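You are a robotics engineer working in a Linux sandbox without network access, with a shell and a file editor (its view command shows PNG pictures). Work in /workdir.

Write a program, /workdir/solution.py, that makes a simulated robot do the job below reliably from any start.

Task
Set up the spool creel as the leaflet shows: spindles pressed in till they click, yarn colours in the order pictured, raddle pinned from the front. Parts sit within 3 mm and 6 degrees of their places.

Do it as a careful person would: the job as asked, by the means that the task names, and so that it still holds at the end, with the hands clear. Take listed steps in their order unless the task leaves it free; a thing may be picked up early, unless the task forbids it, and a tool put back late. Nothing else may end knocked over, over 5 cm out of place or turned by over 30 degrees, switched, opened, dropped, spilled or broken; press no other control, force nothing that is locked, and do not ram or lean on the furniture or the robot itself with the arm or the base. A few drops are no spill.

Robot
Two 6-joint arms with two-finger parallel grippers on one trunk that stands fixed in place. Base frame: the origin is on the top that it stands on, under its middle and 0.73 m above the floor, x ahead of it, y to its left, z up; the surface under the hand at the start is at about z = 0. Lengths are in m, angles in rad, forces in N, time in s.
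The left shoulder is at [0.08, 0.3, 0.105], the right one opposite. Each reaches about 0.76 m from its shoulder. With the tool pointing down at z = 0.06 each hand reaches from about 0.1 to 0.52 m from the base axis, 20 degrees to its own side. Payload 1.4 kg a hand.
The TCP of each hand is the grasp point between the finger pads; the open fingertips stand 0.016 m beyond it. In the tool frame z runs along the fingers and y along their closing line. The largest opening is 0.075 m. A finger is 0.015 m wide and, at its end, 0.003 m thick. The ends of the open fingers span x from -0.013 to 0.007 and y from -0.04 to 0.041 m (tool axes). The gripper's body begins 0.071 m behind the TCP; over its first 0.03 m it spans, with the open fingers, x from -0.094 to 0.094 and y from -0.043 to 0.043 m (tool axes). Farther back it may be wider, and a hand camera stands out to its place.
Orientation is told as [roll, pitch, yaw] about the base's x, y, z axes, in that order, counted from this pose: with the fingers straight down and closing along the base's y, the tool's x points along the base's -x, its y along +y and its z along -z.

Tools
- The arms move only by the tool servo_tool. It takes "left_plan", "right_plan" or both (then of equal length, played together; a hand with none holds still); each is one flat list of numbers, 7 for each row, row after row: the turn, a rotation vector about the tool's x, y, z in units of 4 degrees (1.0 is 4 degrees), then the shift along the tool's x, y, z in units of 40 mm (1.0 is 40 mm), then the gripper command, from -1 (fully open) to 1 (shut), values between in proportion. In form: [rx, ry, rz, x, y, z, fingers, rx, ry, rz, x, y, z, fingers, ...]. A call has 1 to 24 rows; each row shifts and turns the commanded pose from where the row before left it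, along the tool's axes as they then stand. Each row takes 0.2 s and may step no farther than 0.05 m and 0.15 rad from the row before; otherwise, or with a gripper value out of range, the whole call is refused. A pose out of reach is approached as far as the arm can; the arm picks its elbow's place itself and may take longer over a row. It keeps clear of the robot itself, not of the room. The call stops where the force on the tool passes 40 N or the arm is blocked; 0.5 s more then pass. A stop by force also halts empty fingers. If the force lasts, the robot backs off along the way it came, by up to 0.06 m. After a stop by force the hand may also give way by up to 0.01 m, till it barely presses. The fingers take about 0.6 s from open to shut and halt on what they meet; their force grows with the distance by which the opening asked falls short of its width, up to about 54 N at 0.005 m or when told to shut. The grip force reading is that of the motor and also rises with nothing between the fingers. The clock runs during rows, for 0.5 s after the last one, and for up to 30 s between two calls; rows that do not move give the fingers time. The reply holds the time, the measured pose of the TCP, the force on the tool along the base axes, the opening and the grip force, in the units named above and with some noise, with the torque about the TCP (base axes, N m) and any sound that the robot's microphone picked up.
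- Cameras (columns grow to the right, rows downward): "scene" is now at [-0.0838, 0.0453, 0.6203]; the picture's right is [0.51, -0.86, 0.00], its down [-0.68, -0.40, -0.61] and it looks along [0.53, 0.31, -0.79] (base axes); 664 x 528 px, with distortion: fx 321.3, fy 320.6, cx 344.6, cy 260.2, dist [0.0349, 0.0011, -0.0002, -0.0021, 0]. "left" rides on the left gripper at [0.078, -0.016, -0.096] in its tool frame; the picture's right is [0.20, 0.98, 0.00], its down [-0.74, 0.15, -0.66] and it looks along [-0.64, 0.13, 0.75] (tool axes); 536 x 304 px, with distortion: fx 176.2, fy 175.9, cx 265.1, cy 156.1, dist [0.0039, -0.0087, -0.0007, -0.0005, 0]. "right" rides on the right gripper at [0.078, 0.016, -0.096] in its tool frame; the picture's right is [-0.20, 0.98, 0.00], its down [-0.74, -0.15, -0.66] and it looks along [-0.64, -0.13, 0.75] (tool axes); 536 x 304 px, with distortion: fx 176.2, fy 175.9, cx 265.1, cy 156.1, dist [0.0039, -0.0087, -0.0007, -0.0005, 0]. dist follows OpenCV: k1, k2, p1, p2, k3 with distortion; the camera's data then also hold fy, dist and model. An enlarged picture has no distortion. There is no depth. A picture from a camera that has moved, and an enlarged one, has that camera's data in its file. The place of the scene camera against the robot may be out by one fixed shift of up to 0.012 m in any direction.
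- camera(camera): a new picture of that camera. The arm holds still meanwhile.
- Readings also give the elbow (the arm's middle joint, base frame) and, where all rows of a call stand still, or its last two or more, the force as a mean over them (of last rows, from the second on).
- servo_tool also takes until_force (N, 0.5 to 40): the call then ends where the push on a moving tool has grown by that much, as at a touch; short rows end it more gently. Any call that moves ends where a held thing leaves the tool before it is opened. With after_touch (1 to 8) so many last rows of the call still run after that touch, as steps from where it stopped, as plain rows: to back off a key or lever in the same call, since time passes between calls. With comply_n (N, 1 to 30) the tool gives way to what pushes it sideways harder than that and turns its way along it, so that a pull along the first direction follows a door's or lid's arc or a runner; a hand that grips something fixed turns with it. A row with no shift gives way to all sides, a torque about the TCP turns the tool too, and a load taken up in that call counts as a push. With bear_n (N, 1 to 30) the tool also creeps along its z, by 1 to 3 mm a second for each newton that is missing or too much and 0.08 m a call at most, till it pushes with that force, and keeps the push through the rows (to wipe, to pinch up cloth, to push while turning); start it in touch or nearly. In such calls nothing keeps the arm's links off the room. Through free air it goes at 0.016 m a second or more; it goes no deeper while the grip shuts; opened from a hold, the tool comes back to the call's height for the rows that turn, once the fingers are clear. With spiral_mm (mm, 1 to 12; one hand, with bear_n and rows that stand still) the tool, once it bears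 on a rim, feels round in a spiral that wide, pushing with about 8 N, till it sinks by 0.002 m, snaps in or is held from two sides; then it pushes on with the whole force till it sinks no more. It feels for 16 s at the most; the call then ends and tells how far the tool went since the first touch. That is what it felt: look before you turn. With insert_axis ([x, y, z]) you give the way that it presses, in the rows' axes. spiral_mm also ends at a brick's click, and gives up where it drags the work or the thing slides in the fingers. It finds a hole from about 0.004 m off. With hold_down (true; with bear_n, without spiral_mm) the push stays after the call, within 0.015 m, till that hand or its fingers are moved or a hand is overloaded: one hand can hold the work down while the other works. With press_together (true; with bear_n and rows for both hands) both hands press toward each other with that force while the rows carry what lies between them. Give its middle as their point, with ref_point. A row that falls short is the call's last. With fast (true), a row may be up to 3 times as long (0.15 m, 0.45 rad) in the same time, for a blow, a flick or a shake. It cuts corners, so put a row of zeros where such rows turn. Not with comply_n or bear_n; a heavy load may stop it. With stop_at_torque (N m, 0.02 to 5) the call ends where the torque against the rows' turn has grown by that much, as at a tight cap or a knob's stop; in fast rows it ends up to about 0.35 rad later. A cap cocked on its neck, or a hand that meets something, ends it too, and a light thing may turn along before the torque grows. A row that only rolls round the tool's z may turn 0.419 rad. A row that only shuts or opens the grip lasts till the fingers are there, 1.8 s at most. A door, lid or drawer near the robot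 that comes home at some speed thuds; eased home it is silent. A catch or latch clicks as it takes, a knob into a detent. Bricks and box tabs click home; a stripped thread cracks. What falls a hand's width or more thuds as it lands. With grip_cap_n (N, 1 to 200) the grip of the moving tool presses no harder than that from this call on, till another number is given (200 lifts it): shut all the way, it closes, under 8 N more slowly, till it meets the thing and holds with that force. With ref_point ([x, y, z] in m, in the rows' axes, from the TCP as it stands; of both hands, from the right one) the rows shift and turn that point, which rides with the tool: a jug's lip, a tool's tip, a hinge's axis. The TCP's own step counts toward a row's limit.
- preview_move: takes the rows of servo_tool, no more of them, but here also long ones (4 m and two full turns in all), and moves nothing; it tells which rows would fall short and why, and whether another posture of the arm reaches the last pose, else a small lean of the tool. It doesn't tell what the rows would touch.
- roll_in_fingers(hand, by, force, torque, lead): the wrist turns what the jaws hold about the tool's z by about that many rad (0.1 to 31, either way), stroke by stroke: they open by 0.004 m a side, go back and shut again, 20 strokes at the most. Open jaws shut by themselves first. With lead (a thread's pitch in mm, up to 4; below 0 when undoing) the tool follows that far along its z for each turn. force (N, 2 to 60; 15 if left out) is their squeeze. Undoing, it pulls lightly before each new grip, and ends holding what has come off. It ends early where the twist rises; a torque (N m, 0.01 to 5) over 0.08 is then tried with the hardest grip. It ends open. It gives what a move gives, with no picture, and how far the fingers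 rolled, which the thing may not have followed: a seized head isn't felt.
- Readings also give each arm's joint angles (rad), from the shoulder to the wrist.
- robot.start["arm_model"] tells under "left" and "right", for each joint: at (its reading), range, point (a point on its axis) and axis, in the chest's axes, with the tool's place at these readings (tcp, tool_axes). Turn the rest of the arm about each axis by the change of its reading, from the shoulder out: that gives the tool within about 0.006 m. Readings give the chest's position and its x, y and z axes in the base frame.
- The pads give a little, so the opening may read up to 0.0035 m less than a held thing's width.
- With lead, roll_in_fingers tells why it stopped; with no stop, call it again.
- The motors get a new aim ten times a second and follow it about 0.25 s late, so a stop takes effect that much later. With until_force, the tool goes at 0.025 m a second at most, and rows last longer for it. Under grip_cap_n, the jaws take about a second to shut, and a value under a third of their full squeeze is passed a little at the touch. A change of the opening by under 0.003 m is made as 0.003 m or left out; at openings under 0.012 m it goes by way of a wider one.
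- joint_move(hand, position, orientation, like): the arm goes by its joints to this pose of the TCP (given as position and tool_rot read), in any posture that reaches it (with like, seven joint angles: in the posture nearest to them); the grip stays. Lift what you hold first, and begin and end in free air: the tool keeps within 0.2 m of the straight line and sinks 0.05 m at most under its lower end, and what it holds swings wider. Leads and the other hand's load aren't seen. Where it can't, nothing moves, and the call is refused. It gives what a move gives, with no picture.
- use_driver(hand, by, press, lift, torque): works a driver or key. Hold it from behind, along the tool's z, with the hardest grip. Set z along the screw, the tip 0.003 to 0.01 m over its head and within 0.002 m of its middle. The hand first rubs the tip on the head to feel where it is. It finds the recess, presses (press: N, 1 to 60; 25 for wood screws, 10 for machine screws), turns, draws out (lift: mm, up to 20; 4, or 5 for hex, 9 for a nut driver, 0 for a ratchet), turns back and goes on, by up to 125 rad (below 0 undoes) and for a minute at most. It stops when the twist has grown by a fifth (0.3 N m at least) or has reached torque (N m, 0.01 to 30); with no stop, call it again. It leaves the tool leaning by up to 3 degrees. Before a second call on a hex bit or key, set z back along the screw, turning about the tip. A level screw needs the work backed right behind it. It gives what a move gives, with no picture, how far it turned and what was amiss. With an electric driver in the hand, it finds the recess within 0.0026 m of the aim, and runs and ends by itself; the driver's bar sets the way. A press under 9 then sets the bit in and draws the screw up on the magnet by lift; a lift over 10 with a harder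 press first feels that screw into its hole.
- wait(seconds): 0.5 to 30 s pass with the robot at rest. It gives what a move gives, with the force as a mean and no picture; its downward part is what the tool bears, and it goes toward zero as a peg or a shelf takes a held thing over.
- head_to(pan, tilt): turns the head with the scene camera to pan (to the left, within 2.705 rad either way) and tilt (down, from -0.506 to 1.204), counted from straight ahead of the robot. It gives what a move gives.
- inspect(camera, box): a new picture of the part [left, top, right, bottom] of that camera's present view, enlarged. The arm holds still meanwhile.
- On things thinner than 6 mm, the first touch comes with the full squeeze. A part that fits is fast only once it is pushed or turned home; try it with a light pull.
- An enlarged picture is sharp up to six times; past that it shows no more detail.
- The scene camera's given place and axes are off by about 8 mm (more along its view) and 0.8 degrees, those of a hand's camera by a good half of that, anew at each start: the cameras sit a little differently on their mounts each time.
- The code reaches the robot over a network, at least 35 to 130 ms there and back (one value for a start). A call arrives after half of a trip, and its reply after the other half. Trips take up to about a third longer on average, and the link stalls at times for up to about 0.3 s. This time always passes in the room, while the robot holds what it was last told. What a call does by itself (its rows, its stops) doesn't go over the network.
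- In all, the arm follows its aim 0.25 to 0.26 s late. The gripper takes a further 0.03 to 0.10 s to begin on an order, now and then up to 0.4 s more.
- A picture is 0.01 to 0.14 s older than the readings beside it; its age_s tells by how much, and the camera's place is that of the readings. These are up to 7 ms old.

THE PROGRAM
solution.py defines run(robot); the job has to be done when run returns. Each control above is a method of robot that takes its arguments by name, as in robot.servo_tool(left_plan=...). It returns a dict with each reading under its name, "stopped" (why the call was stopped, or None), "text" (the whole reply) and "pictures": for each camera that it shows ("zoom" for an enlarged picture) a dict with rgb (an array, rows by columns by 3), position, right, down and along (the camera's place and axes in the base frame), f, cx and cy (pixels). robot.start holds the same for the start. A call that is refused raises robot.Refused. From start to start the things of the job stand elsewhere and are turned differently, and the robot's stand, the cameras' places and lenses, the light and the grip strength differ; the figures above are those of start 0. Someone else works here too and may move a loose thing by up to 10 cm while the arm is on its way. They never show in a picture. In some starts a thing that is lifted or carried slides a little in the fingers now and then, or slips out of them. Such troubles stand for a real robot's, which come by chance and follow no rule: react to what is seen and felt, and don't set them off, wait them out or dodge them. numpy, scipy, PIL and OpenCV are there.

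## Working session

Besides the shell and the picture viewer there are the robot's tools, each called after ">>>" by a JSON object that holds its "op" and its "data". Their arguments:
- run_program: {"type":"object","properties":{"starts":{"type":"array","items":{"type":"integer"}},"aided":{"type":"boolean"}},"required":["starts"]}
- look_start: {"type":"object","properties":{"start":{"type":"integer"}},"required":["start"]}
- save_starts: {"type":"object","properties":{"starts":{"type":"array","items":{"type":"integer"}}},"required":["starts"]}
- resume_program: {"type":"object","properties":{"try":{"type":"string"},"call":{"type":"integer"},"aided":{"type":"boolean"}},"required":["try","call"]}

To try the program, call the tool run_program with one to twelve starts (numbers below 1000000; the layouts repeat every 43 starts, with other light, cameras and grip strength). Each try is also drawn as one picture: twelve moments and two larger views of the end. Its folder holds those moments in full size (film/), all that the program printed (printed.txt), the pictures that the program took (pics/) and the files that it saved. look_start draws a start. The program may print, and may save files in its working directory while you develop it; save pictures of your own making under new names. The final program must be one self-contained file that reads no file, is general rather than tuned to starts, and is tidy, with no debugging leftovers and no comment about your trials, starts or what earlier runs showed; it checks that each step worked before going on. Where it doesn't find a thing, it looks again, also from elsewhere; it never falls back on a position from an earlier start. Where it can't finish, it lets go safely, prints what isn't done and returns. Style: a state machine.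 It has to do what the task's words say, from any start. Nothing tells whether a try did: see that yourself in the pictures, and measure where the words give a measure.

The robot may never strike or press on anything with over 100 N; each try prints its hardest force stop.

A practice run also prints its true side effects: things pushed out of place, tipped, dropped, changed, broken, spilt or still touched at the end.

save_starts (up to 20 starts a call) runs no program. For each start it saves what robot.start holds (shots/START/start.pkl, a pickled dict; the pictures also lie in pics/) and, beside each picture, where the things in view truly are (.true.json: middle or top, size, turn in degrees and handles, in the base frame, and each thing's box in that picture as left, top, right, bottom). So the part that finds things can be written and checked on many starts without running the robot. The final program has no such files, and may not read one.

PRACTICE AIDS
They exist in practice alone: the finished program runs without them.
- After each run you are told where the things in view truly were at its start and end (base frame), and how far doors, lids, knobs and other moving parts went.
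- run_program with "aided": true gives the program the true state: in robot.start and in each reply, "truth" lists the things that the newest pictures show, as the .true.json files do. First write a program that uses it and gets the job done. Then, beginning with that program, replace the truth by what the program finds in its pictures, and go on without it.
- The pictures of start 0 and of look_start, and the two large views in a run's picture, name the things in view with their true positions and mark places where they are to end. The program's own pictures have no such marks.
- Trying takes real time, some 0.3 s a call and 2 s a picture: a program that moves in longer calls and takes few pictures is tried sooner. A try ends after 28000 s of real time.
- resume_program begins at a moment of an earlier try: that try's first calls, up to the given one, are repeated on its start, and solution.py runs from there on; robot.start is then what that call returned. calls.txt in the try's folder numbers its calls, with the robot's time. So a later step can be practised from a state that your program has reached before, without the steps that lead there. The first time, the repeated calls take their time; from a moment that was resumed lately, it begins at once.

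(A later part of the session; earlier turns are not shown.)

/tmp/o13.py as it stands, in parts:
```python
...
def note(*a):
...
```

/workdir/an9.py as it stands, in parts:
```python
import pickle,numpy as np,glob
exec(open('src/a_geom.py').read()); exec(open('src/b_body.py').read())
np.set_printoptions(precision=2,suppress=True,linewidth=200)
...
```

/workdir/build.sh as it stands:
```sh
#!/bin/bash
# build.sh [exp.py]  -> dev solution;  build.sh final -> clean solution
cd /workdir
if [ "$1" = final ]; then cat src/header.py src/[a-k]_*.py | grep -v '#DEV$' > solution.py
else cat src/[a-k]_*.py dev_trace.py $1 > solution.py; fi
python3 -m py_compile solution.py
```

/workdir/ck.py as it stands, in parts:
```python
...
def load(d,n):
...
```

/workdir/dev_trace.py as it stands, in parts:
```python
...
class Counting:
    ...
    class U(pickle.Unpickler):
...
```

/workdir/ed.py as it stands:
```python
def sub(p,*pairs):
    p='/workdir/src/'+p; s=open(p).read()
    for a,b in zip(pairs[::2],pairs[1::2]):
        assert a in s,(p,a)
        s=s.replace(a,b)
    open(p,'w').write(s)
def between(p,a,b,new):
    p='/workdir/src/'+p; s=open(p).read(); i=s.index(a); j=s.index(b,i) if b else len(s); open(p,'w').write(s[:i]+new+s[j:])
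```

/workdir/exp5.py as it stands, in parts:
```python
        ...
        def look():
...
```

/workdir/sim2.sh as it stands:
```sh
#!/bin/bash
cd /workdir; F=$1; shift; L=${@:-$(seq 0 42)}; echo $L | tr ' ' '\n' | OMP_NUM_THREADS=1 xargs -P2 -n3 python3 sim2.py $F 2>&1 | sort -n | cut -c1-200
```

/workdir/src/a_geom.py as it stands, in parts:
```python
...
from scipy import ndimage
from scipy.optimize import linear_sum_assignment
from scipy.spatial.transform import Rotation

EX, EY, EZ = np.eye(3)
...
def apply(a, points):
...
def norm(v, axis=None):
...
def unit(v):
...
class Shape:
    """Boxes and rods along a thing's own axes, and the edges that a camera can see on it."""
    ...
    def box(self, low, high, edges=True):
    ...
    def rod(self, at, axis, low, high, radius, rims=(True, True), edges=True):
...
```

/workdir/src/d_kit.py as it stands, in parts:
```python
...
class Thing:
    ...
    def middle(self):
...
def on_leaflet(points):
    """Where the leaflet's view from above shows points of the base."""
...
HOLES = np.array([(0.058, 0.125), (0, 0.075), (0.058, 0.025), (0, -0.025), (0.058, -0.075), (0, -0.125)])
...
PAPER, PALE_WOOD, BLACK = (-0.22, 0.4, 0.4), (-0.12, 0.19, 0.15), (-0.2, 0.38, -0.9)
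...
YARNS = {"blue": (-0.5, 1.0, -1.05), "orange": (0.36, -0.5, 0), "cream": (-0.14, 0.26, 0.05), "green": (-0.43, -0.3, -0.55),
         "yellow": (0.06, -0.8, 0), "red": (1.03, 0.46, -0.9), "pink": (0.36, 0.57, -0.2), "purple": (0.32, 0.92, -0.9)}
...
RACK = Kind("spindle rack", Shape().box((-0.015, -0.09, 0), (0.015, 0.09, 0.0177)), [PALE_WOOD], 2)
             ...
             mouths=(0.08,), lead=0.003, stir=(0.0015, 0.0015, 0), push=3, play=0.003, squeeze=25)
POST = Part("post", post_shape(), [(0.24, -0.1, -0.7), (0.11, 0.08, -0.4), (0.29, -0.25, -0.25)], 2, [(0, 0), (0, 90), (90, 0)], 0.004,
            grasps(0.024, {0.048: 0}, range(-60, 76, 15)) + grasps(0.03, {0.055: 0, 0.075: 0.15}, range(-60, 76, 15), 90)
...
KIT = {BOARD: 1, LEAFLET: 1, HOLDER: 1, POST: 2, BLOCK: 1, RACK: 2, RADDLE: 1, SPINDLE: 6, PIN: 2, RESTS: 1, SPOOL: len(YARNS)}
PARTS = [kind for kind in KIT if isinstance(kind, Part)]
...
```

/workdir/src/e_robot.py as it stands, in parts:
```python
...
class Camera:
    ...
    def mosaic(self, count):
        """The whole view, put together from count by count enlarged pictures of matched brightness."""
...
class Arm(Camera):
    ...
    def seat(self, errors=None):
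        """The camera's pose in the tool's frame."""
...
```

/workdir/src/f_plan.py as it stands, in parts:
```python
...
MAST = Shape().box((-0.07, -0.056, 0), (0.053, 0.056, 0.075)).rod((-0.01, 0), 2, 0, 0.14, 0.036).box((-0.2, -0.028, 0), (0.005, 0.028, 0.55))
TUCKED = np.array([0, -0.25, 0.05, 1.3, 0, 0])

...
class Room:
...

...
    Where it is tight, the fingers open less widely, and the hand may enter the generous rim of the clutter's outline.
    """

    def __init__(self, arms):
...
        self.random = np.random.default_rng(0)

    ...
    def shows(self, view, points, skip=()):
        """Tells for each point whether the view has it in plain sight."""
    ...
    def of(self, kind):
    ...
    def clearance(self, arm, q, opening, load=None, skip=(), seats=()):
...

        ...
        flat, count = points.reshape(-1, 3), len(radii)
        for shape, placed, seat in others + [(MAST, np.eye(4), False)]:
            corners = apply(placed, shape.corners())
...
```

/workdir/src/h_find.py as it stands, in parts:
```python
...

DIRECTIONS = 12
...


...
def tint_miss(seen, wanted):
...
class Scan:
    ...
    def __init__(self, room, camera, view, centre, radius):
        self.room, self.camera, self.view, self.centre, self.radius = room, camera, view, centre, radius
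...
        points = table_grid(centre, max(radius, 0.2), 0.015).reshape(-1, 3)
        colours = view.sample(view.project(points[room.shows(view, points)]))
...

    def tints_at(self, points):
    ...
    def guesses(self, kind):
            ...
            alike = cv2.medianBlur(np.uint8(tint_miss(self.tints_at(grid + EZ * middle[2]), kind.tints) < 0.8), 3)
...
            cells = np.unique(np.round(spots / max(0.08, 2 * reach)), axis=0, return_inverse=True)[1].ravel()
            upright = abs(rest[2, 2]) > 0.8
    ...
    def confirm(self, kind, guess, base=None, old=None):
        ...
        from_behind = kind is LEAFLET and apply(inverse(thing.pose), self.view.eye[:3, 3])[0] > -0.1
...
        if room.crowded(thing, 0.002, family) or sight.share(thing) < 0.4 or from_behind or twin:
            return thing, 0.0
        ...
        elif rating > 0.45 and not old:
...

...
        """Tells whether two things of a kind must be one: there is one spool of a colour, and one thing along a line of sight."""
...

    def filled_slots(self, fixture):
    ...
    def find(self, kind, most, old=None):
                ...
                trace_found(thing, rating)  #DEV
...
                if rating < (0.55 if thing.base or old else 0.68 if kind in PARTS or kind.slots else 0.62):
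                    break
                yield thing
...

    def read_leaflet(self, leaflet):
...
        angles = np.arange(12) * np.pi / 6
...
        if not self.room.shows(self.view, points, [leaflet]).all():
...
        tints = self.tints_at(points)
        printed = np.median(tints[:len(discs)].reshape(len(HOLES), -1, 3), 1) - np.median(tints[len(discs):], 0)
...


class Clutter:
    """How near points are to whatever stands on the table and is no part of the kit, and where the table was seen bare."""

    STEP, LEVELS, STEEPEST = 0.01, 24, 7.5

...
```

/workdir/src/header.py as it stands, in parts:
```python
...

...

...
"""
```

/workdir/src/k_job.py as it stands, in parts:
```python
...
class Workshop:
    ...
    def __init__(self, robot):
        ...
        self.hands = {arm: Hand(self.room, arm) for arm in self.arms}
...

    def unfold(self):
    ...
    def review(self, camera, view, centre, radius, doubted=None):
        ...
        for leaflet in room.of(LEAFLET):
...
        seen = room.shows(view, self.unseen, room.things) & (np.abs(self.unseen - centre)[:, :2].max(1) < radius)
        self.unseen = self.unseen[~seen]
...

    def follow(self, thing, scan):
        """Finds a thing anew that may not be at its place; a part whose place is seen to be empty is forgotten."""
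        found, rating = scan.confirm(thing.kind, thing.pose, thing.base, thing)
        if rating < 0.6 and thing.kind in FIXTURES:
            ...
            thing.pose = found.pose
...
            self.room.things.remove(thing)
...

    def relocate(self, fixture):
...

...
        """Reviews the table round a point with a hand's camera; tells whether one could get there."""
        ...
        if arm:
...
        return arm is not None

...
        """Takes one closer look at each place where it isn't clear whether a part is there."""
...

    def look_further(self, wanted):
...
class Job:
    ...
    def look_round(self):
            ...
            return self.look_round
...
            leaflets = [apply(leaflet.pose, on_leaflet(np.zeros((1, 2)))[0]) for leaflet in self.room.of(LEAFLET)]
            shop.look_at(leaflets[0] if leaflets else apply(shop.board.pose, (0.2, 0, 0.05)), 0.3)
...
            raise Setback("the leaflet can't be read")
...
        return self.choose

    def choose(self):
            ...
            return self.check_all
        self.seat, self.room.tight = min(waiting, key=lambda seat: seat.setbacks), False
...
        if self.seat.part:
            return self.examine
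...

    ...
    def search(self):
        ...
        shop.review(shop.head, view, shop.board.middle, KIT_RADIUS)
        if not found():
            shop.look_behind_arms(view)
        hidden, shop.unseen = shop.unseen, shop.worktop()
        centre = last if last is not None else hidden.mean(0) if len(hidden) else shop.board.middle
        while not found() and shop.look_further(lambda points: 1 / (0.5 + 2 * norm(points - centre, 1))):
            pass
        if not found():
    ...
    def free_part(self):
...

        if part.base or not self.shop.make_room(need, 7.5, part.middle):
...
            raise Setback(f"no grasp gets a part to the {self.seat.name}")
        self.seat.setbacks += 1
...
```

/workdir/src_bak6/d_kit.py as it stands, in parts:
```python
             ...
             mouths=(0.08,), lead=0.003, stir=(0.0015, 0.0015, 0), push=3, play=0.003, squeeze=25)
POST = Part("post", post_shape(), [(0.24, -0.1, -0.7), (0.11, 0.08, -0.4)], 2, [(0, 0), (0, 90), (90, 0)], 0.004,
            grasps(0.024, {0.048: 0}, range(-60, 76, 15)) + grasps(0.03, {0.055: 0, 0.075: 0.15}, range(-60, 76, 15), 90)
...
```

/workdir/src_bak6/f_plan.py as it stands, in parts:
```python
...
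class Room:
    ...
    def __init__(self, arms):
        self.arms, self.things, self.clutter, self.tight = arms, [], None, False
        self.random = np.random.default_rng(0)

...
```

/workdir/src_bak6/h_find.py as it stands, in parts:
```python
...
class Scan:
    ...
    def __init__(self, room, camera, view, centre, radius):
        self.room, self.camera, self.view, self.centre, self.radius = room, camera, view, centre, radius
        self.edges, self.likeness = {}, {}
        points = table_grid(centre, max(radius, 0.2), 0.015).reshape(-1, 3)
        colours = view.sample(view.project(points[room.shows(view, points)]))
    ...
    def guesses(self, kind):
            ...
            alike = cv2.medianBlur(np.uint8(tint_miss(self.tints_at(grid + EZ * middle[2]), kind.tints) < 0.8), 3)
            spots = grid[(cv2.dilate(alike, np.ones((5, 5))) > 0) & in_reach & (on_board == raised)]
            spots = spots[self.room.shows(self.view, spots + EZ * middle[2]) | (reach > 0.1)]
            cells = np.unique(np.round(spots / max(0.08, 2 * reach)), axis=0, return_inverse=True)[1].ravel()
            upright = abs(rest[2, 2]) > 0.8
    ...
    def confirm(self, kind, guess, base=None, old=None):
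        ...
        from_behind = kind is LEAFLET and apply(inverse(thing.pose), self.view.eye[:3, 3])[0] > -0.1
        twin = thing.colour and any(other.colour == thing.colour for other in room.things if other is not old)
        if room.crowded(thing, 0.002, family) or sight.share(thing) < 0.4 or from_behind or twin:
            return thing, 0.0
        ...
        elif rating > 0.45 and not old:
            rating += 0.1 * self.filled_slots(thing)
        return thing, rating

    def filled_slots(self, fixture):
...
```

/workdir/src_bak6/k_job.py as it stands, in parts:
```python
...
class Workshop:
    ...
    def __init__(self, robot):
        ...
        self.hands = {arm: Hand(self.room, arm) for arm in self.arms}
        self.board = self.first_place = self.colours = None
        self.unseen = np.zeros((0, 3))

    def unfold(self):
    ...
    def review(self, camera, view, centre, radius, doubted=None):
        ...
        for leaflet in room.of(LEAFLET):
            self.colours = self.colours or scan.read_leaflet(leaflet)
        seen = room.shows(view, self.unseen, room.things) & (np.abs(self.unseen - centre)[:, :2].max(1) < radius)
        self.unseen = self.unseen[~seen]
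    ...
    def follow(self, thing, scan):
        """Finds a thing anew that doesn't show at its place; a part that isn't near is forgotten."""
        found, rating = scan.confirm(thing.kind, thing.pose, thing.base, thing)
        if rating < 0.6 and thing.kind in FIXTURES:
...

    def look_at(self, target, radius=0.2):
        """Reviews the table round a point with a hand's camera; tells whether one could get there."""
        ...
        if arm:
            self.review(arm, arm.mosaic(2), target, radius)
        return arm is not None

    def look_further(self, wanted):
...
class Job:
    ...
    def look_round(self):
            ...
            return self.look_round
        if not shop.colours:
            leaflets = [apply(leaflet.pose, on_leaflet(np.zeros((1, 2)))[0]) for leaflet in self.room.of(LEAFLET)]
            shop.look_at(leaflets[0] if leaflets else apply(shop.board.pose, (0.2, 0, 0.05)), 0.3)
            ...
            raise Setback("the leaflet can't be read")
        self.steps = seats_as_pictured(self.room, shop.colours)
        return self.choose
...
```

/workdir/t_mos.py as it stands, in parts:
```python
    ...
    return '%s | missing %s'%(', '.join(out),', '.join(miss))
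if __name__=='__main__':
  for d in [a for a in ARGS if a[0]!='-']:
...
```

```bash
cd /workdir; cp -r src src_bak6; cat > /tmp/e1.py <<'E'
from ed import *
sub('h_find.py',
"""            spots = grid[(cv2.dilate(alike, np.ones((5, 5))) > 0) & in_reach & (on_board == raised)]
            spots = spots[self.room.shows(self.view, spots + EZ * middle[2]) | (reach > 0.1)]
""",
"""            spots = grid[(cv2.dilate(alike, np.ones((9, 9) if reach > 0.08 else (5, 5))) > 0) & in_reach & (on_board == raised)]
            spots = spots[self.room.shows(self.view, spots + EZ * middle[2]) | (reach > 0.08)]
""",
"""        self.edges, self.likeness = {}, {}
""",
"""        self.edges, self.likeness, self.doubtful = {}, {}, []
""",
"""        twin = thing.colour and any(other.colour == thing.colour for other in room.things if other is not old)
""",
"""        twin = not base and any(self.same_in_view(thing, other) for other in room.of(kind) if other is not old)
""",
"""            rating += 0.1 * self.filled_slots(thing)
        return thing, rating
""",
"""            filled = self.filled_slots(thing)
            rating += 0.1 * filled - 0.25 * (kind is RACK and filled < 2)
        return thing, rating - 0.15 * any(other.kind is kind and norm(other.middle - thing.middle) < 0.02 for other in room.illusions)

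    def same_in_view(self, thing, other):
        \"\"\"Tells whether two things of a kind must be one: there is one spool of a colour, and one thing along a line of sight.\"\"\"
        eye = self.view.eye[:3, 3]
        return thing.colour == other.colour if thing.colour else norm(np.cross(unit(thing.middle - eye), other.middle - eye)) < 0.008
""",
"""                if rating < (0.55 if thing.base or old else 0.68 if kind in PARTS or kind.slots else 0.62):
""",
"""                if kind in PARTS and not thing.base and 0.55 < rating < 0.76:
                    self.doubtful.append(thing)
                if rating < (0.55 if thing.base or old else 0.68 if kind in PARTS or kind.slots else 0.62):
""")
between('h_find.py',"    def read_leaflet(self, leaflet):","\n\nclass Clutter:",
'''    def read_leaflet(self, leaflet):
        """The yarn colours that the leaflet's view from above has at the base's holes, and how unsure they are."""
        angles = np.arange(12) * np.pi / 6
        discs = (HOLES[:, None] + 0.015 * np.c_[np.cos(angles), np.sin(angles)]).reshape(-1, 2)
        between = np.c_[np.ptp(HOLES[:, 0]) - HOLES[:, 0], HOLES[:, 1]]
        points = apply(leaflet.pose, on_leaflet(np.vstack([discs, between])))
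        if not self.room.shows(self.view, points, [leaflet]).all():
            return UNREAD
        tints = self.tints_at(points)
        printed = np.median(tints[:len(discs)].reshape(len(HOLES), -1, 3), 1) - np.median(tints[len(discs):], 0)
        misses = np.array([tint_miss(printed * PRINT_GAIN + PRINTED_BASE, [yarn]) for yarn in YARNS.values()]).T
        holes, yarns = linear_sum_assignment(misses ** 2)
        note('leaflet', [list(YARNS)[k] for k in yarns], misses[holes, yarns])  #DEV
        return Reading(norm(misses[holes, yarns]), [list(YARNS)[k] for k in yarns])
''')
sub('h_find.py',"DIRECTIONS = 12\n","""DIRECTIONS = 12
Reading = collections.namedtuple("Reading", "doubt colours")
UNREAD = Reading(np.inf, [])
""")
sub('a_geom.py',"from scipy.spatial.transform","from scipy.optimize import linear_sum_assignment\nfrom scipy.spatial.transform")
sub('d_kit.py',"""YARNS = {""","""PRINT_GAIN, PRINTED_BASE = (1.55, 1.5, 1.25), (0.13, -0.3, -0.16)
YARNS = {""",
"[(0.24, -0.1, -0.7), (0.11, 0.08, -0.4)]","[(0.24, -0.1, -0.7), (0.11, 0.08, -0.4), (0.29, -0.25, -0.25)]")
sub('f_plan.py',"""        self.arms, self.things, self.clutter, self.tight = arms, [], None, False
""","""        self.arms, self.things, self.illusions, self.clutter, self.tight = arms, [], [], None, False
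""",
"""    Where it is tight, the fingers""","""    Illusions are things that seemed to be there and weren't at a closer look.
    Where it is tight, the fingers""")
sub('k_job.py',
"""        self.board = self.first_place = self.colours = None
        self.unseen = np.zeros((0, 3))
""",
"""        self.board = self.first_place = None
        self.reading, self.unseen, self.doubtful, self.settled = UNREAD, np.zeros((0, 3)), [], []
""",
"""            self.colours = self.colours or scan.read_leaflet(leaflet)
""",
"""            self.reading = min(self.reading, scan.read_leaflet(leaflet))
        self.doubtful += scan.doubtful
""",
"""        \"\"\"Finds a thing anew that doesn't show at its place; a part that isn't near is forgotten.\"\"\"
""",
"""        \"\"\"Finds a thing anew that may not be at its place; a part whose place is seen to be empty is forgotten.\"\"\"
""",
"""        else:
            self.room.things.remove(thing)
""",
"""        elif self.room.shows(scan.view, apply(thing.pose, thing.kind.core), [thing]).mean() > 0.5:
            self.room.things.remove(thing)
            self.room.illusions.append(thing)
""",
"""    def look_at(self, target, radius=0.2):""","""    def look_at(self, target, radius=0.2, doubted=None):""",
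"""            self.review(arm, arm.mosaic(2), target, radius)
        return arm is not None
""",
"""            self.review(arm, arm.mosaic(2), target, radius, doubted)
        return arm is not None

    def settle_doubts(self):
        \"\"\"Takes one closer look at each place where it isn't clear whether a part is there.\"\"\"
        while self.doubtful:
            thing = self.doubtful.pop(0)
            open_question = thing in self.room.things or len(self.room.of(thing.kind)) < KIT[thing.kind]
            if open_question and not thing.home and all(norm(thing.middle - point) > 0.02 for point in self.settled):
                self.settled.append(thing.middle)
                note('DOUBT', thing.name, (thing.middle * 1000).round(), thing in self.room.things)  #DEV
                self.look_at(thing.middle, 0.15, thing)
""",
"""        if not shop.colours:
            leaflets""","""        if shop.reading.doubt > 1.8:
            leaflets""",
"""        if not shop.colours:
            raise""","""        if shop.reading.doubt > 2.8:
            raise""",
"seats_as_pictured(self.room, shop.colours)","seats_as_pictured(self.room, shop.reading.colours)",
"""        self.seat, self.room.tight = min(waiting, key=lambda seat: seat.setbacks), False
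""","""        self.seat, self.room.tight = min(waiting, key=lambda seat: seat.setbacks), False
        self.shop.settle_doubts()
""",
"""        if not found():
            self.seat.setbacks += PATIENCE // 2
""","""        if not found():
            shop.settle_doubts()
        if not found():
            self.room.illusions.clear()
            self.seat.setbacks += PATIENCE // 2
""",
"""        if part.base or not self.shop.make_room(need, 7.5, part.middle):
""","""        if part.base or not self.shop.make_room(need, 7.5, part.middle):
            self.shop.doubtful.append(part)
""")
E
PYTHONPATH=. python3 /tmp/e1.py; grep -n "colours" src/k_job.py *.py | grep -v "^solution\|^o[0-9]" | cut -c1-170; tail -8 runs/051_start60/out.txt | cut -c1-150; ls runs/051_start60/ck* | tail -3; cat ck.py
```

```text
src/k_job.py:305:        self.steps = seats_as_pictured(self.room, shop.reading.colours)
sim.py:59:    B,T=world(S); w.room.things+=T; w.board=T[0]; w.first_place=T[0].middle; w.colours=['blue','orange','cream','green','yellow','red']; w.room.clutter=real_clu
t_mos.py:25:    print(d,'%.0fs'%(time.time()-t0),('' if w.colours else 'NOCOL ')+judge(w,s) if ok else 'NO BOARD',flush=True)
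t_survey.py:11:    print(s,'%.0fs'%(time.time()-t0),w.colours,dict(collections.Counter(t.kind.name for t in w.room.things)),'unseen',len(w.unseen))
why.py:4:    global S; S=s; r=Robot(s); job=r.job=Job(r); job.survey(); job.steps=seats_as_pictured(job.room,job.shop.colours)
[585 719s] STATE plan cpu 182 wall 1512 mem 356
[585 719s] STATE plan cpu 183 wall 1513 mem 356
[585 719s] STATE free_part cpu 185 wall 1514 mem 356
[585 719s] SETBACK free_part no grasp gets a part to the right post
[585 719s] STATE give_up cpu 194 wall 1524 mem 356
[585 719s] STATE finish cpu 194 wall 1524 mem 356
[585 719s]    sweep l [-0.11 -0.36  0.57  1.36  0.29 -1.64] -> [ 2.3   0.4  -0.45  1.45  0.    0.  ]
[587 757s] STATE report cpu 194 wall 1558 mem 356
runs/051_start60/ck0561.pkl
runs/051_start60/ck0565.pkl
runs/051_start60/ck0585.pkl
"""python3 ck.py RUNDIR callno [filter]: why a seat has no grasp, from a saved job"""
import sys,glob
ARGS=sys.argv[1:]; sys.argv=sys.argv[:1]
exec(open('/workdir/why.py').read())
def load(d,n):
    f=max((f for f in glob.glob(f'/workdir/runs/{d}/ck*.pkl') if int(f[-8:-4])<=n)); job,name,_=load_job(f,None); return job
def culprit(room,arm,q,opening,load=None,skip=(),seats=()):
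    q=np.atleast_2d(q); base=room.clearance(arm,q,opening,load,skip,seats).min()
    c=room.clutter; room.clutter=None; nc=room.clearance(arm,q,opening,load,skip,seats).min(); free=room.clearance(arm,q,opening,load,room.things,seats).min()
    if nc>base+1e-6: r='clutter'
    elif free<=base+1e-6:
        low=min((apply(arm.tool(x),finger_balls(opening)[:,:3])[:,2]-finger_balls(opening)[:,3]).min() for x in q); r='table' if low<=base+1e-5 else 'self'
    else: r=min((t for t in room.things if t not in skip),key=lambda t:room.clearance(arm,q,opening,load,[u for u in room.things if u is not t],seats).min()).name
    room.clutter=c; return '%s %.1f'%(r,base*1000)
if ARGS:
    job=load(ARGS[0],int(ARGS[1])); print(job.seat.name,[(t.name,(t.middle*1000).round().tolist()) for t in job.room.things if t.kind in(job.seat.kind,RESTS,LEAFLET,BLOCK)])
    import re; table(job,lambda g:re.search(ARGS[2] if len(ARGS)>2 else '.',describe(g)))
```

```bash
cd /workdir; sed -i "s/w.colours=\[\(.*\)'red'\];/w.reading=Reading(0,[\1'red']);/" sim.py; sed -i "s/('' if w.colours else 'NOCOL ')/'%.1f%s doubts %s '%(w.reading.doubt,'' if w.reading.colours==['blue','orange','cream','green','yellow','red'] else ' BADCOL',[(t.name,(t.middle[:2]*1000).round().tolist(),t in w.room.things) for t in w.doubtful])/" t_mos.py; sed -i 's/job.shop.colours/job.shop.reading.colours/' why.py; grep -n "def load_job" -A22 *.py | grep -v "^solution" | cut -c1-220; cat why.py
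```

```text
dev_trace.py:59:def load_job(path,robot):
dev_trace.py-60-    class U(pickle.Unpickler):
dev_trace.py-61-        def persistent_load(s,k): return robot if k=='ROBOT' else globals()[k]
dev_trace.py-62-    return U(open(path,'rb')).load()
dev_trace.py-63-STOP=lambda job,state: False
dev_trace.py-64-class Stop(BaseException): pass
dev_trace.py-65-def trace_state(job,state):
dev_trace.py-66-    note('STATE',state.__name__,'cpu %.0f wall %.0f mem %.0f'%(time.process_time(),time.time()-_t0,resource.getrusage(0).ru_maxrss/1024))
dev_trace.py-67-    if state.__name__ in('choose','recover','insert','carry'): save_job(job,state)
dev_trace.py-68-    if STOP(job,state): raise Stop()
dev_trace.py-69-RESUME=None; PREPARE=lambda job: None
dev_trace.py-70-def run(robot):
dev_trace.py-71-    robot=Counting(robot)
dev_trace.py-72-    if RESUME:
dev_trace.py-73-        import glob
dev_trace.py-74-        job,name,n=load_job(glob.glob('/workdir/runs/%s*/ck%04d.pkl'%RESUME)[0],robot); _n['call']=n['call']; state=getattr(job,name)
dev_trace.py-75-        if job.hold: job.hold=job.hold._replace(grasp=min(job.part.kind.grasps,key=lambda g:np.abs(g.tool-job.hold.grasp.tool).sum()))
dev_trace.py-76-        PREPARE(job)
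dev_trace.py-77-    else: job=Job(robot); state=job.survey
dev_trace.py-78-    JOB.append(job)
dev_trace.py-79-    try: job.run(state)
dev_trace.py-80-    except Stop: print('stopped for practice')
dev_trace.py-81-    except Exception:
--
__name__='x'; exec(open('/workdir/sim.py').read())
def until(s,name,state='plan'):
    """job at the first time it gets to that state for that seat; earlier seats are filled by fiat"""
    global S; S=s; r=Robot(s); job=r.job=Job(r); job.survey(); job.steps=seats_as_pictured(job.room,job.shop.reading.colours)
    for a in job.room.arms: a.calibrated=True
    for seat in job.seats:
        if seat.name==name: job.seat=seat; return job
        p=min(filter(seat.takes,job.room.things),key=lambda p:norm(p.middle-seat.pose()[:3,3])-p.pose[2,2]); p.sit_in(job.shop.board); p.pose=seat.pose(); p.home=True
def culprit(room,arm,q,opening,load=None,skip=(),seats=()):
    q=np.atleast_2d(q); base=room.clearance(arm,q,opening,load,skip,seats).min()
    free=room.clearance(arm,q,opening,load,room.things,seats).min()
    if free<=base+1e-6: return 'table/self %.1f'%(base*1000)
    return '%s %.1f'%(min((t for t in room.things if t not in skip),key=lambda t:room.clearance(arm,q,opening,load,[u for u in room.things if u is not t],seats).min()).name,base*1000)
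def reasons(room,arm,part,grasp,place,picking):
    grip=inverse(grasp.tool); opening=grasp.width+(room.slack if picking else part.kind.release)
    tools=place.pose@part.kind.turns@inverse(grip); out=[]
    for tool in tools:
        q=arm.joints(np.array([tool@pose(-EZ*STANDOFF*s) for s in(0,.3,.6,1)]+[shifted(tool,place.way*s) for s in (0,.3,.6,1)]))
        if joint_room(q).min()<0.04:
            m=np.minimum(q-JOINT_LOW,JOINT_HIGH-q); out.append((-1+joint_room(q).min(),'far' if np.isnan(q).any() else 'j%d %.2f'%(m.min(0).argmin(),m.min()))); continue
        a=room.clearance(arm,q[:4],opening,skip=[part]).min(); b=room.clearance(arm,q[4:],grasp.width,(part.kind,grip),[part],place.seat).min()
        out.append((min(a,b),culprit(room,arm,q[:4],opening,skip=[part]) if a<b else 'laden '+culprit(room,arm,q[4:],grasp.width,(part.kind,grip),[part],place.seat)))
    return max(out)[1]
def table(job,keep=lambda g:True):
    seat,room=job.seat,job.room; parts=list(filter(seat.takes,room.things))[:2]
    print('parts',[(p.middle*1000).round() for p in parts],'seat',(seat.pose()[:3,3]*1000).round())
    for arm in room.arms:
        for g in filter(keep,seat.kind.grasps):
            R=[reasons(room,arm,parts[0],g,seat.place(seat.kind.stops[-1]),False)]+[reasons(room,arm,p,g,source_of(p,room),True) for p in parts]
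            if any(r!='far' for r in R): print(arm.name[0],describe(g),'|',' | '.join(R))
```

```bash
cd /workdir; python3 - <<'E'
s=open('dev_trace.py').read()
s=s.replace("    return U(open(path,'rb')).load()\n","""    r=U(open(path,'rb')).load(); w=r[0].shop
    if not hasattr(w,'reading'): w.reading=Reading(0,w.colours) if w.colours else UNREAD; w.doubtful=[]; w.settled=[]; w.room.illusions=[]
    return r
""")
open('dev_trace.py','w').write(s)
s=open('ck.py').read()
s=s.replace("    import re;","    job.room.tight=True; import re;")
open('ck.py','w').write(s)
E
./build.sh; python3 ck.py 051_start60 585 | grep "^r\|^parts\|^right" | cut -c1-130 | awk -F'|' '{print $1 "|" $3}' | column -c 200 | head -60
```

```text
bash: column: command not found
```

```bash
cd /workdir; python3 ck.py 051_start60 585 > /tmp/ck60.txt; head -2 /tmp/ck60.txt; grep "^r " /tmp/ck60.txt | awk -F'|' '{gsub(/  +/," "); printf "%s|%s ; ", $1, $3}' | sed 's/r tilt //g; s/ at \[ *0\. *-\?0\. */@/g' | cut -c1-4000; echo; grep "^l " /tmp/ck60.txt | awk -F'|' '{gsub(/  +/," "); printf "%s|%s ; ", $1, $3}' | sed 's/l tilt //g; s/ at \[ *0\. *-\?0\. */@/g' | grep -o "[^;]*" | grep -v far | tr '\n' ';' | cut -c1-2000
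```

```text
right post [('leaflet', [594.0, 172.0, 125.0]), ('post', [228.0, 310.0, 51.0]), ('post', [19.0, -78.0, 43.0]), ('pin block', [244.0, -206.0, 20.0])]
parts [array([ 19., -78.,  43.])] seat [234.  39.   8.]
-60 w24@48.] | j3 -0.51 ; -45 w24@48.] | j3 -0.30 ; -30 w24@48.] | j3 -0.08 ; -15 w24@48.] | laden self -56.0 ; -0 w24@48.] | laden self -54.6 ; 15 w24@48.] | laden self -34.6 ; 30 w24@48.] | self -7.8 ; 45 w24@48.] | self -34.7 ; 60 w24@48.] | laden self -18.0 ; 75 w24@48.] | j1 -0.15 ; -60 w30@55.] | j0 -0.00 ; -45 w30@55.] | self -5.2 ; -30 w30@55.] | self -4.8 ; -15 w30@55.] | laden self -6.2 ; -0 w30@55.] | self -12.0 ; 15 w30@55.] | laden self -32.0 ; 30 w30@55.] | laden self -23.6 ; 45 w30@55.] | self -5.6 ; 60 w30@55.] | j5 -0.31 ; 75 w30@55.] | j5 -0.68 ; -60 w30@75.] | j0 -0.00 ; -45 w30@75.] | self -4.6 ; -30 w30@75.] | self -4.8 ; -15 w30@75.] | self -6.0 ; -0 w30@75.] | self -4.1 ; 15 w30@75.] | laden self -32.0 ; 30 w30@75.] | laden self -23.6 ; 45 w30@75.] | self -4.5 ; 60 w30@75.] | j5 -0.31 ; 75 w30@75.] | j5 -0.68 ; -60 w24 at [ 6. 0. 48.] | j5 -0.47 ; -50 w24 at [ 6. 0. 49.] | j3 -0.39 ; 60 w24 at [-3. 0. 53.] | self -18.9 ; 70 w24 at [-4. 0. 53.] | j2 -0.05 ; 90 w24 at [-5. 0. 51.] | j5 -1.02 ; -60 w30 at [ 0. 7. 55.] | j0 -0.02 ; -50 w30 at [ 0. 7. 57.] | j0 0.03 ; 60 w30 at [-0. -4. 61.] | j5 -0.32 ; 70 w30 at [-0. -5. 60.] | j5 -0.57 ; 90 w30 at [-0. -6. 58.] | j5 -1.02 ; -60 w30 at [ 0. 7. 72.] | j0 -0.02 ; -50 w30 at [ 0. 7. 74.] | j0 0.03 ; 60 w30 at [-0. -4. 78.] | j5 -0.32 ; 70 w30 at [-0. -5. 77.] | j5 -0.57 ; 90 w30 at [-0. -6. 75.] | j5 -1.02 ; 50 w24 at [-8. 0. 53.] | self -38.4 ; 60 w24 at [-8. 0. 52.] | self -22.0 ; 70 w24 at [-9. 0. 50.] | j2 -0.06 ; 50 w30 at [-0. -8. 60.] | j5 -0.09 ; 60 w30 at [-0. -8. 59.] | j5 -0.34 ;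 70 w30 at [-0. -9. 57.] | j5 -0.58 ; 50 w30 at [-0. -8. 75.] | j5 -0.09 ; 60 w30 at [-0. -8. 74.] | j5 -0.34 ; 70 w30 at [-0. -9. 72.] | j5 -0.58 ; -30 w30 at [ 0. 6. 84.] | self -0.7 ; -15 w30 at [ 0. 4. 85.] | self -2.7 ; -0 w30 at [ 0. 3. 86.] | self -2.0 ; 15 w30 at [ 0. 1. 87.] | laden self -33.5 ; 30 w30 at [-0. -0. 87.] | laden self -23.4 ; 45 w30 at [-0. -2. 86.] | j3 0.00 ; -15 w24 at [14. 0. 82.] | j3 -0.01 ; -15 w24 at [-6. 0. 82.] | j3 0.00 ; -0 w24 at [13. 0. 83.] | laden self -54.5 ; -0 w24 at [-7. 0. 83.] | laden self -51.6 ; 15 w24 at [11. 0. 84.] | laden self -39.7 ; 15 w24 at [-9. 0. 84.] | laden self -27.4 ; 30 w24 at [10. 0. 84.] | laden self -4.4 ; 30 w24 at [-10. 0. 84.] | laden self -0.4 ; 45 w24 at [ 8. 0. 83.] | self -19.6 ; 45 w24 at [-12. 0. 83.] | self -30.1 ; -90 w24 at [ 6. 0. 25.] | j3 -0.93 ; 90 w24 at [-6. 0. 31.] | j5 -1.02 ; 105 w24 at [-7. 0. 29.] | j3 -1.21 ; -90 w30 at [ 0. 6. 25.] | j3 -0.15 ; 90 w30 at [-0. -6. 31.] | j5 -1.02 ; 105 w30 at [-0. -7. 29.] | j5 -0.82 ; -90 w30 at [ 0. 6. 39.] | j3 -0.17 ; 90 w30 at [-0. -6. 45.] | j5 -1.02 ; 105 w30 at [-0. -7. 43.] | j5 -0.82 ; 

-60 w24@48.] | j5 -0.66 ; -45 w24@48.] | j5 -0.56 ; -30 w24@48.] | j5 -0.53 ; -15 w24@48.] | j5 -0.55 ; -0 w24@48.] | laden self -46.2 ; 15 w24@48.] | self -39.3 ; 30 w24@48.] | self -51.0 ; 45 w24@48.] | self -68.0 ; 60 w24@48.] | laden self -63.6 ; 75 w24@48.] | laden self -54.6 ; -60 w30@55.] | self -19.7 ; -45 w30@55.] | self -18.1 ; -30 w30@55.] | self -16.9 ; -15 w30@55.] | self -14.2 ; -0 w30@55.] | self -12.0 ; 15 w30@55.] | laden self -15.7 ; 30 w30@55.] | self -11.0 ; 45 w30@55.] | self -12.2 ; 60 w30@55.] | self -15.1 ; 75 w30@55.] | laden self -21.4 ; -60 w30@75.] | self -17.7 ; -45 w30@75.] | laden self -12.4 ; -30 w30@75.] | self -8.1 ; -15 w30@75.]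 | self -6.0 ; -0 w30@75.] | self -4.1 ; 15 w30@75.] | laden self -15.7 ; 30 w30@75.] | self -3.3 ; 45 w30@75.] | self -4.8 ; 60 w30@75.] | self -4.8 ; 75 w30@75.] | self -6.9 ; -60 w24 at [ 6. 0. 48.] | j5 -0.65 ; -50 w24 at [ 6. 0. 49.] | j5 -0.57 ; 60 w24 at [-3. 0. 53.] | laden self -61.1 ; 70 w24 at [-4. 0. 53.] | laden self -51.8 ; 90 w24 at [-5. 0. 51.] | j3 -0.26 ; -60 w30 at [ 0. 7. 55.] | self -17.6 ; -50 w30 at [ 0. 7. 57.] | self -17.7 ; 60 w30 at [-0. -4. 61.] | self -14.2 ; 70 w30 at [-0. -5. 60.] | laden self -15.0 ; 90 w30 at [-0. -6. 58.] | j5 -0.95 ; -60 w30 at [ 0. 7. 72.] | self -16.4 ; -50 w30 at [ 0. 7. 74.] | self -14.6 ; 60 w30 at [-0. -4. 78.] | self -4.2 ; 70 w30 at [-0. -5. 77.] | self -6.2 ; 90 w30 at [-0. -6. 75.] | j5 -0.96 ; 50 w24 at [-8. 0. 53.] | self -65.7 ; 60 w24 at [-8. 0. 52.] | laden self -56.1 ; 70 w24 at [-9. 0. 50.] | self -50.5 ; 50 w30 at [-0. -8. 60.] | self -11.6 ; 60 w30 at [-0. -8. 59.] | self -16.2 ; 70 w30 at [-0. -9. 57.] | self -16.6 ; 50 w30 at [-0. -8. 75.] | self -5.5 ; 60 w30 at [-0. -8. 74.] | self -8.0 ; 70 w30 at [-0. -9. 72.] | self -8.7 ; -30 w30 at [ 0. 6. 84.] | self -3.5 ; -15 w30 at [ 0. 4. 85.] | self -2.7 ; -0 w30 at [ 0. 3. 86.] | self -2.0 ; 15 w30 at [ 0. 1. 87.] | laden self -16.7 ; 30 w30 at [-0. -0. 87.] | self -0.9 ; 45 w30 at [-0. -2
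```

```bash
cd /workdir; cat > /tmp/e2.py <<'E'
from ed import *
sub('f_plan.py',"""        for shape, placed, seat in others + [(MAST, np.eye(4), False)]:""","""        for shape, placed, seat in others + [(SLIM_MAST if self.tight else MAST, np.eye(4), False)]:""",
"""TUCKED =""","""SLIM_MAST = Shape().rod((-0.008, 0), 2, 0, 0.075, 0.05).rod((-0.01, 0), 2, 0, 0.14, 0.03).box((-0.2, -0.022, 0), (0, 0.022, 0.55))
TUCKED =""",
"and the hand may enter the generous rim of the clutter's outline.","and the hand may enter the generous rims of the clutter and the head's mast.")
E
PYTHONPATH=. python3 /tmp/e2.py; ./build.sh; python3 ck.py 051_start60 585 > /tmp/ck60.txt; awk -F'|' '{gsub(/  +/," "); if ($3 !~ /-|far|j[0-9]/) printf "%s|%s|%s\n", $1, $2, $3}' /tmp/ck60.txt | head -40; python3 o1.py 051_start60 10 -50 | head -3
```

```text
right post [('leaflet', [594.0, 172.0, 125.0]), ('post', [228.0, 310.0, 51.0]), ('post', [19.0, -78.0, 43.0]), ('pin block', [244.0, -206.0, 20.0])]||
parts [array([ 19., -78., 43.])] seat [234. 39. 8.]||
l tilt -60 w30 at [ 0. 0. 55.] | j5 -0.38 | table 0.4
l tilt -45 w30 at [ 0. 0. 55.] | j5 -0.28 | self 1.5
l tilt -30 w30 at [ 0. 0. 55.] | j5 -0.27 | self 1.7
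l tilt -15 w30 at [ 0. 0. 55.] | j3 -0.09 | self 2.6
l tilt -0 w30 at [ 0. 0. 55.] | red spool 4.7 | self 3.0
l tilt 30 w30 at [ 0. 0. 55.] | red spool 3.5 | self 1.5
l tilt 45 w30 at [ 0. 0. 55.] | red spool 4.8 | self 2.2
l tilt 60 w30 at [ 0. 0. 55.] | laden base -0.9 | self 1.9
l tilt -60 w30 at [ 0. 0. 75.] | j5 -0.38 | self 5.2
l tilt -45 w30 at [ 0. 0. 75.] | j5 -0.28 | self 6.4
l tilt -30 w30 at [ 0. 0. 75.] | j5 -0.27 | self 6.9
l tilt -15 w30 at [ 0. 0. 75.] | j3 -0.18 | self 7.2
l tilt -0 w30 at [ 0. 0. 75.] | red spool 10.9 | self 7.7
l tilt 30 w30 at [ 0. 0. 75.] | red spool 8.5 | self 6.9
l tilt 45 w30 at [ 0. 0. 75.] | red spool 8.8 | self 6.7
l tilt 60 w30 at [ 0. 0. 75.] | red spool 9.1 | self 5.9
l tilt -60 w30 at [ 0. 7. 55.] | j5 -0.35 | table 0.8
l tilt -50 w30 at [ 0. 7. 57.] | j5 -0.27 | self 3.8
l tilt 60 w30 at [-0. -4. 61.] | laden base 4.7 | self 4.3
l tilt -60 w30 at [ 0. 7. 72.] | j5 -0.35 | self 7.1
l tilt -50 w30 at [ 0. 7. 74.] | j5 -0.27 | self 7.1
l tilt 60 w30 at [-0. -4. 78.] | red spool 10.6 | self 7.1
l tilt 70 w30 at [-0. -5. 77.] | laden base -3.7 | self 6.6
l tilt 50 w30 at [-0. -8. 60.] | red spool 8.2 | self 4.9
l tilt 60 w30 at [-0. -8. 59.] | laden base 2.7 | self 5.0
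l tilt 50 w30 at [-0. -8. 75.] | red spool 10.8 | self 7.4
l tilt 60 w30 at [-0. -8. 74.] | red spool 11.6 | self 7.4
l tilt 70 w30 at [-0. -9. 72.] | laden base -8.4 | base 6.5
l tilt -30 w30 at [ 0. 6. 84.] | j5 -0.25 | self 8.2
l tilt -15 w30 at [ 0. 4. 85.] | j3 -0.25 | self 8.5
l tilt -0 w30 at [ 0. 3. 86.] | red spool 14.5 | self 8.6
l tilt 30 w30 at [-0. -0. 87.] | red spool 12.2 | self 8.5
l tilt 45 w30 at [-0. -2. 86.] | red spool 11.9 | self 8.3
r tilt -45 w30 at [ 0. 0. 55.] | j5 -0.39 | self 4.4
r tilt -30 w30 at [ 0. 0. 55.] | j5 -0.37 | self 3.8
r tilt -15 w30 at [ 0. 0. 55.] | j3 -0.38 | self 2.6
r tilt -0 w30 at [ 0. 0. 55.] | red spool 3.5 | self 3.0
r tilt 45 w30 at [ 0. 0. 55.] | red spool 9.4 | self 4.2
0 0018 shown [1221. 1132.] [-93.  26. 604.] 0
1 0030 shown [1254. 1147.] [-98.  32. 600.] 8
2 0046 - [ 16619. -72396.] [ 110. -236.  209.] 8
```

View /workdir/view/a.png

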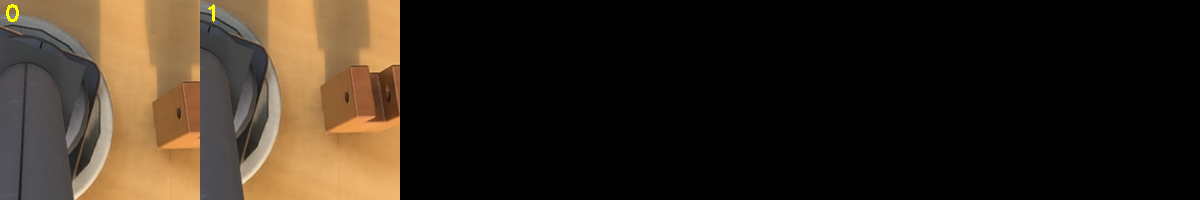

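```bash
cd /workdir; grep -q "look_behind_arms" t_mos.py || sed -i "s/^if __name__=='__main__':/if __name__=='__main__':\n  Workshop.look_behind_arms=lambda *a: None/" t_mos.py; (python3 t_mos.py $(ls runs | grep "^051_") 048_start16 048_start21 048_start8 047_start27 > /tmp/a1.txt 2>&1 &  python3 t_mos.py $(ls runs | grep "^050_") 046_start98 046_start126 047_start86 047_start49 > /tmp/a2.txt 2>&1; wait); cut -c1-260 /tmp/a1.txt /tmp/a2.txt
```

```text
Still running in the background as job /tmp/bash_jobs.1000/48281a7f3563 (pid 17854).
```

```bash
cd /workdir; cut -c1-260 /tmp/a1.txt /tmp/a2.txt
```

```text
051_start44 44s 1.1 doubts []  | missing orange spool, green spool
051_start46 48s 1.2 doubts []  | missing green spool
051_start52 45s 1.1 doubts []  | missing 
051_start56 50s 1.1 doubts []  | missing raddle rests
051_start57 48s 1.1 doubts []  | missing 
051_start60 54s 1.3 doubts [('raddle', [418.0, 142.0], True)] FALSE orange spool [155 380  34] | missing orange spool
051_start75 48s 1.0 doubts []  | missing orange spool, green spool
051_start78 49s 1.0 doubts []  | missing raddle rests
051_start79 49s 1.3 doubts []  | missing orange spool, green spool
051_start82 48s 2.5 doubts []  | missing raddle rests, orange spool, green spool, post
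048_start16 62s 0.9 doubts []  | missing raddle rests
048_start21 47s 1.1 doubts [] FALSE leaflet [554 355 125] | missing orange spool, green spool, leaflet
048_start8 53s 1.3 doubts [] FALSE leaflet [588 371 125] | missing orange spool, leaflet
047_start27 54s 1.3 doubts []  | missing orange spool, green spool
050_start1 43s 1.0 doubts []  | missing orange spool, green spool
050_start15 52s 1.1 doubts []  | missing 
050_start17 53s 1.2 doubts [] FALSE orange spool [174 360  34] | missing orange spool
050_start2 51s 1.1 doubts []  | missing 
050_start28 43s 1.1 doubts []  | missing orange spool, green spool
050_start36 45s 1.2 doubts [('post', [132.0, 40.0], True)]  | missing orange spool, green spool
050_start39 47s 1.0 doubts []  | missing orange spool, green spool, post
050_start41 51s 1.2 doubts []  | missing raddle rests
050_start57 46s 1.1 doubts []  | missing 
050_start6 50s 1.2 doubts [('green spool', [140.0, 600.0], True)] FALSE green spool [140 600  22] | missing 
046_start98 47s 1.1 doubts []  | missing 
046_start126 52s 1.4 doubts [] FALSE leaflet [549 485 125] | missing orange spool, green spool, leaflet
047_start86 50s 1.1 doubts []  | missing orange spool, green spool
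047_start49 54s 1.1 doubts []  | missing green spool
```

```bash
cd /workdir; ./build.sh; python3 -m py_compile solution.py && timeout 250 ./sim2.sh -x 17 3 | tail -4 | cut -c1-250; rm -rf runs/04[0-7]_*/fit*.jpg
```

```text
3 46s OK Lpin:l90/12.5via Lpin:r100/6.9 push-out:r-90/2.8via
17 29s OK push-out:r-90/2.8viax2 Lpin:r-70/6.7
```

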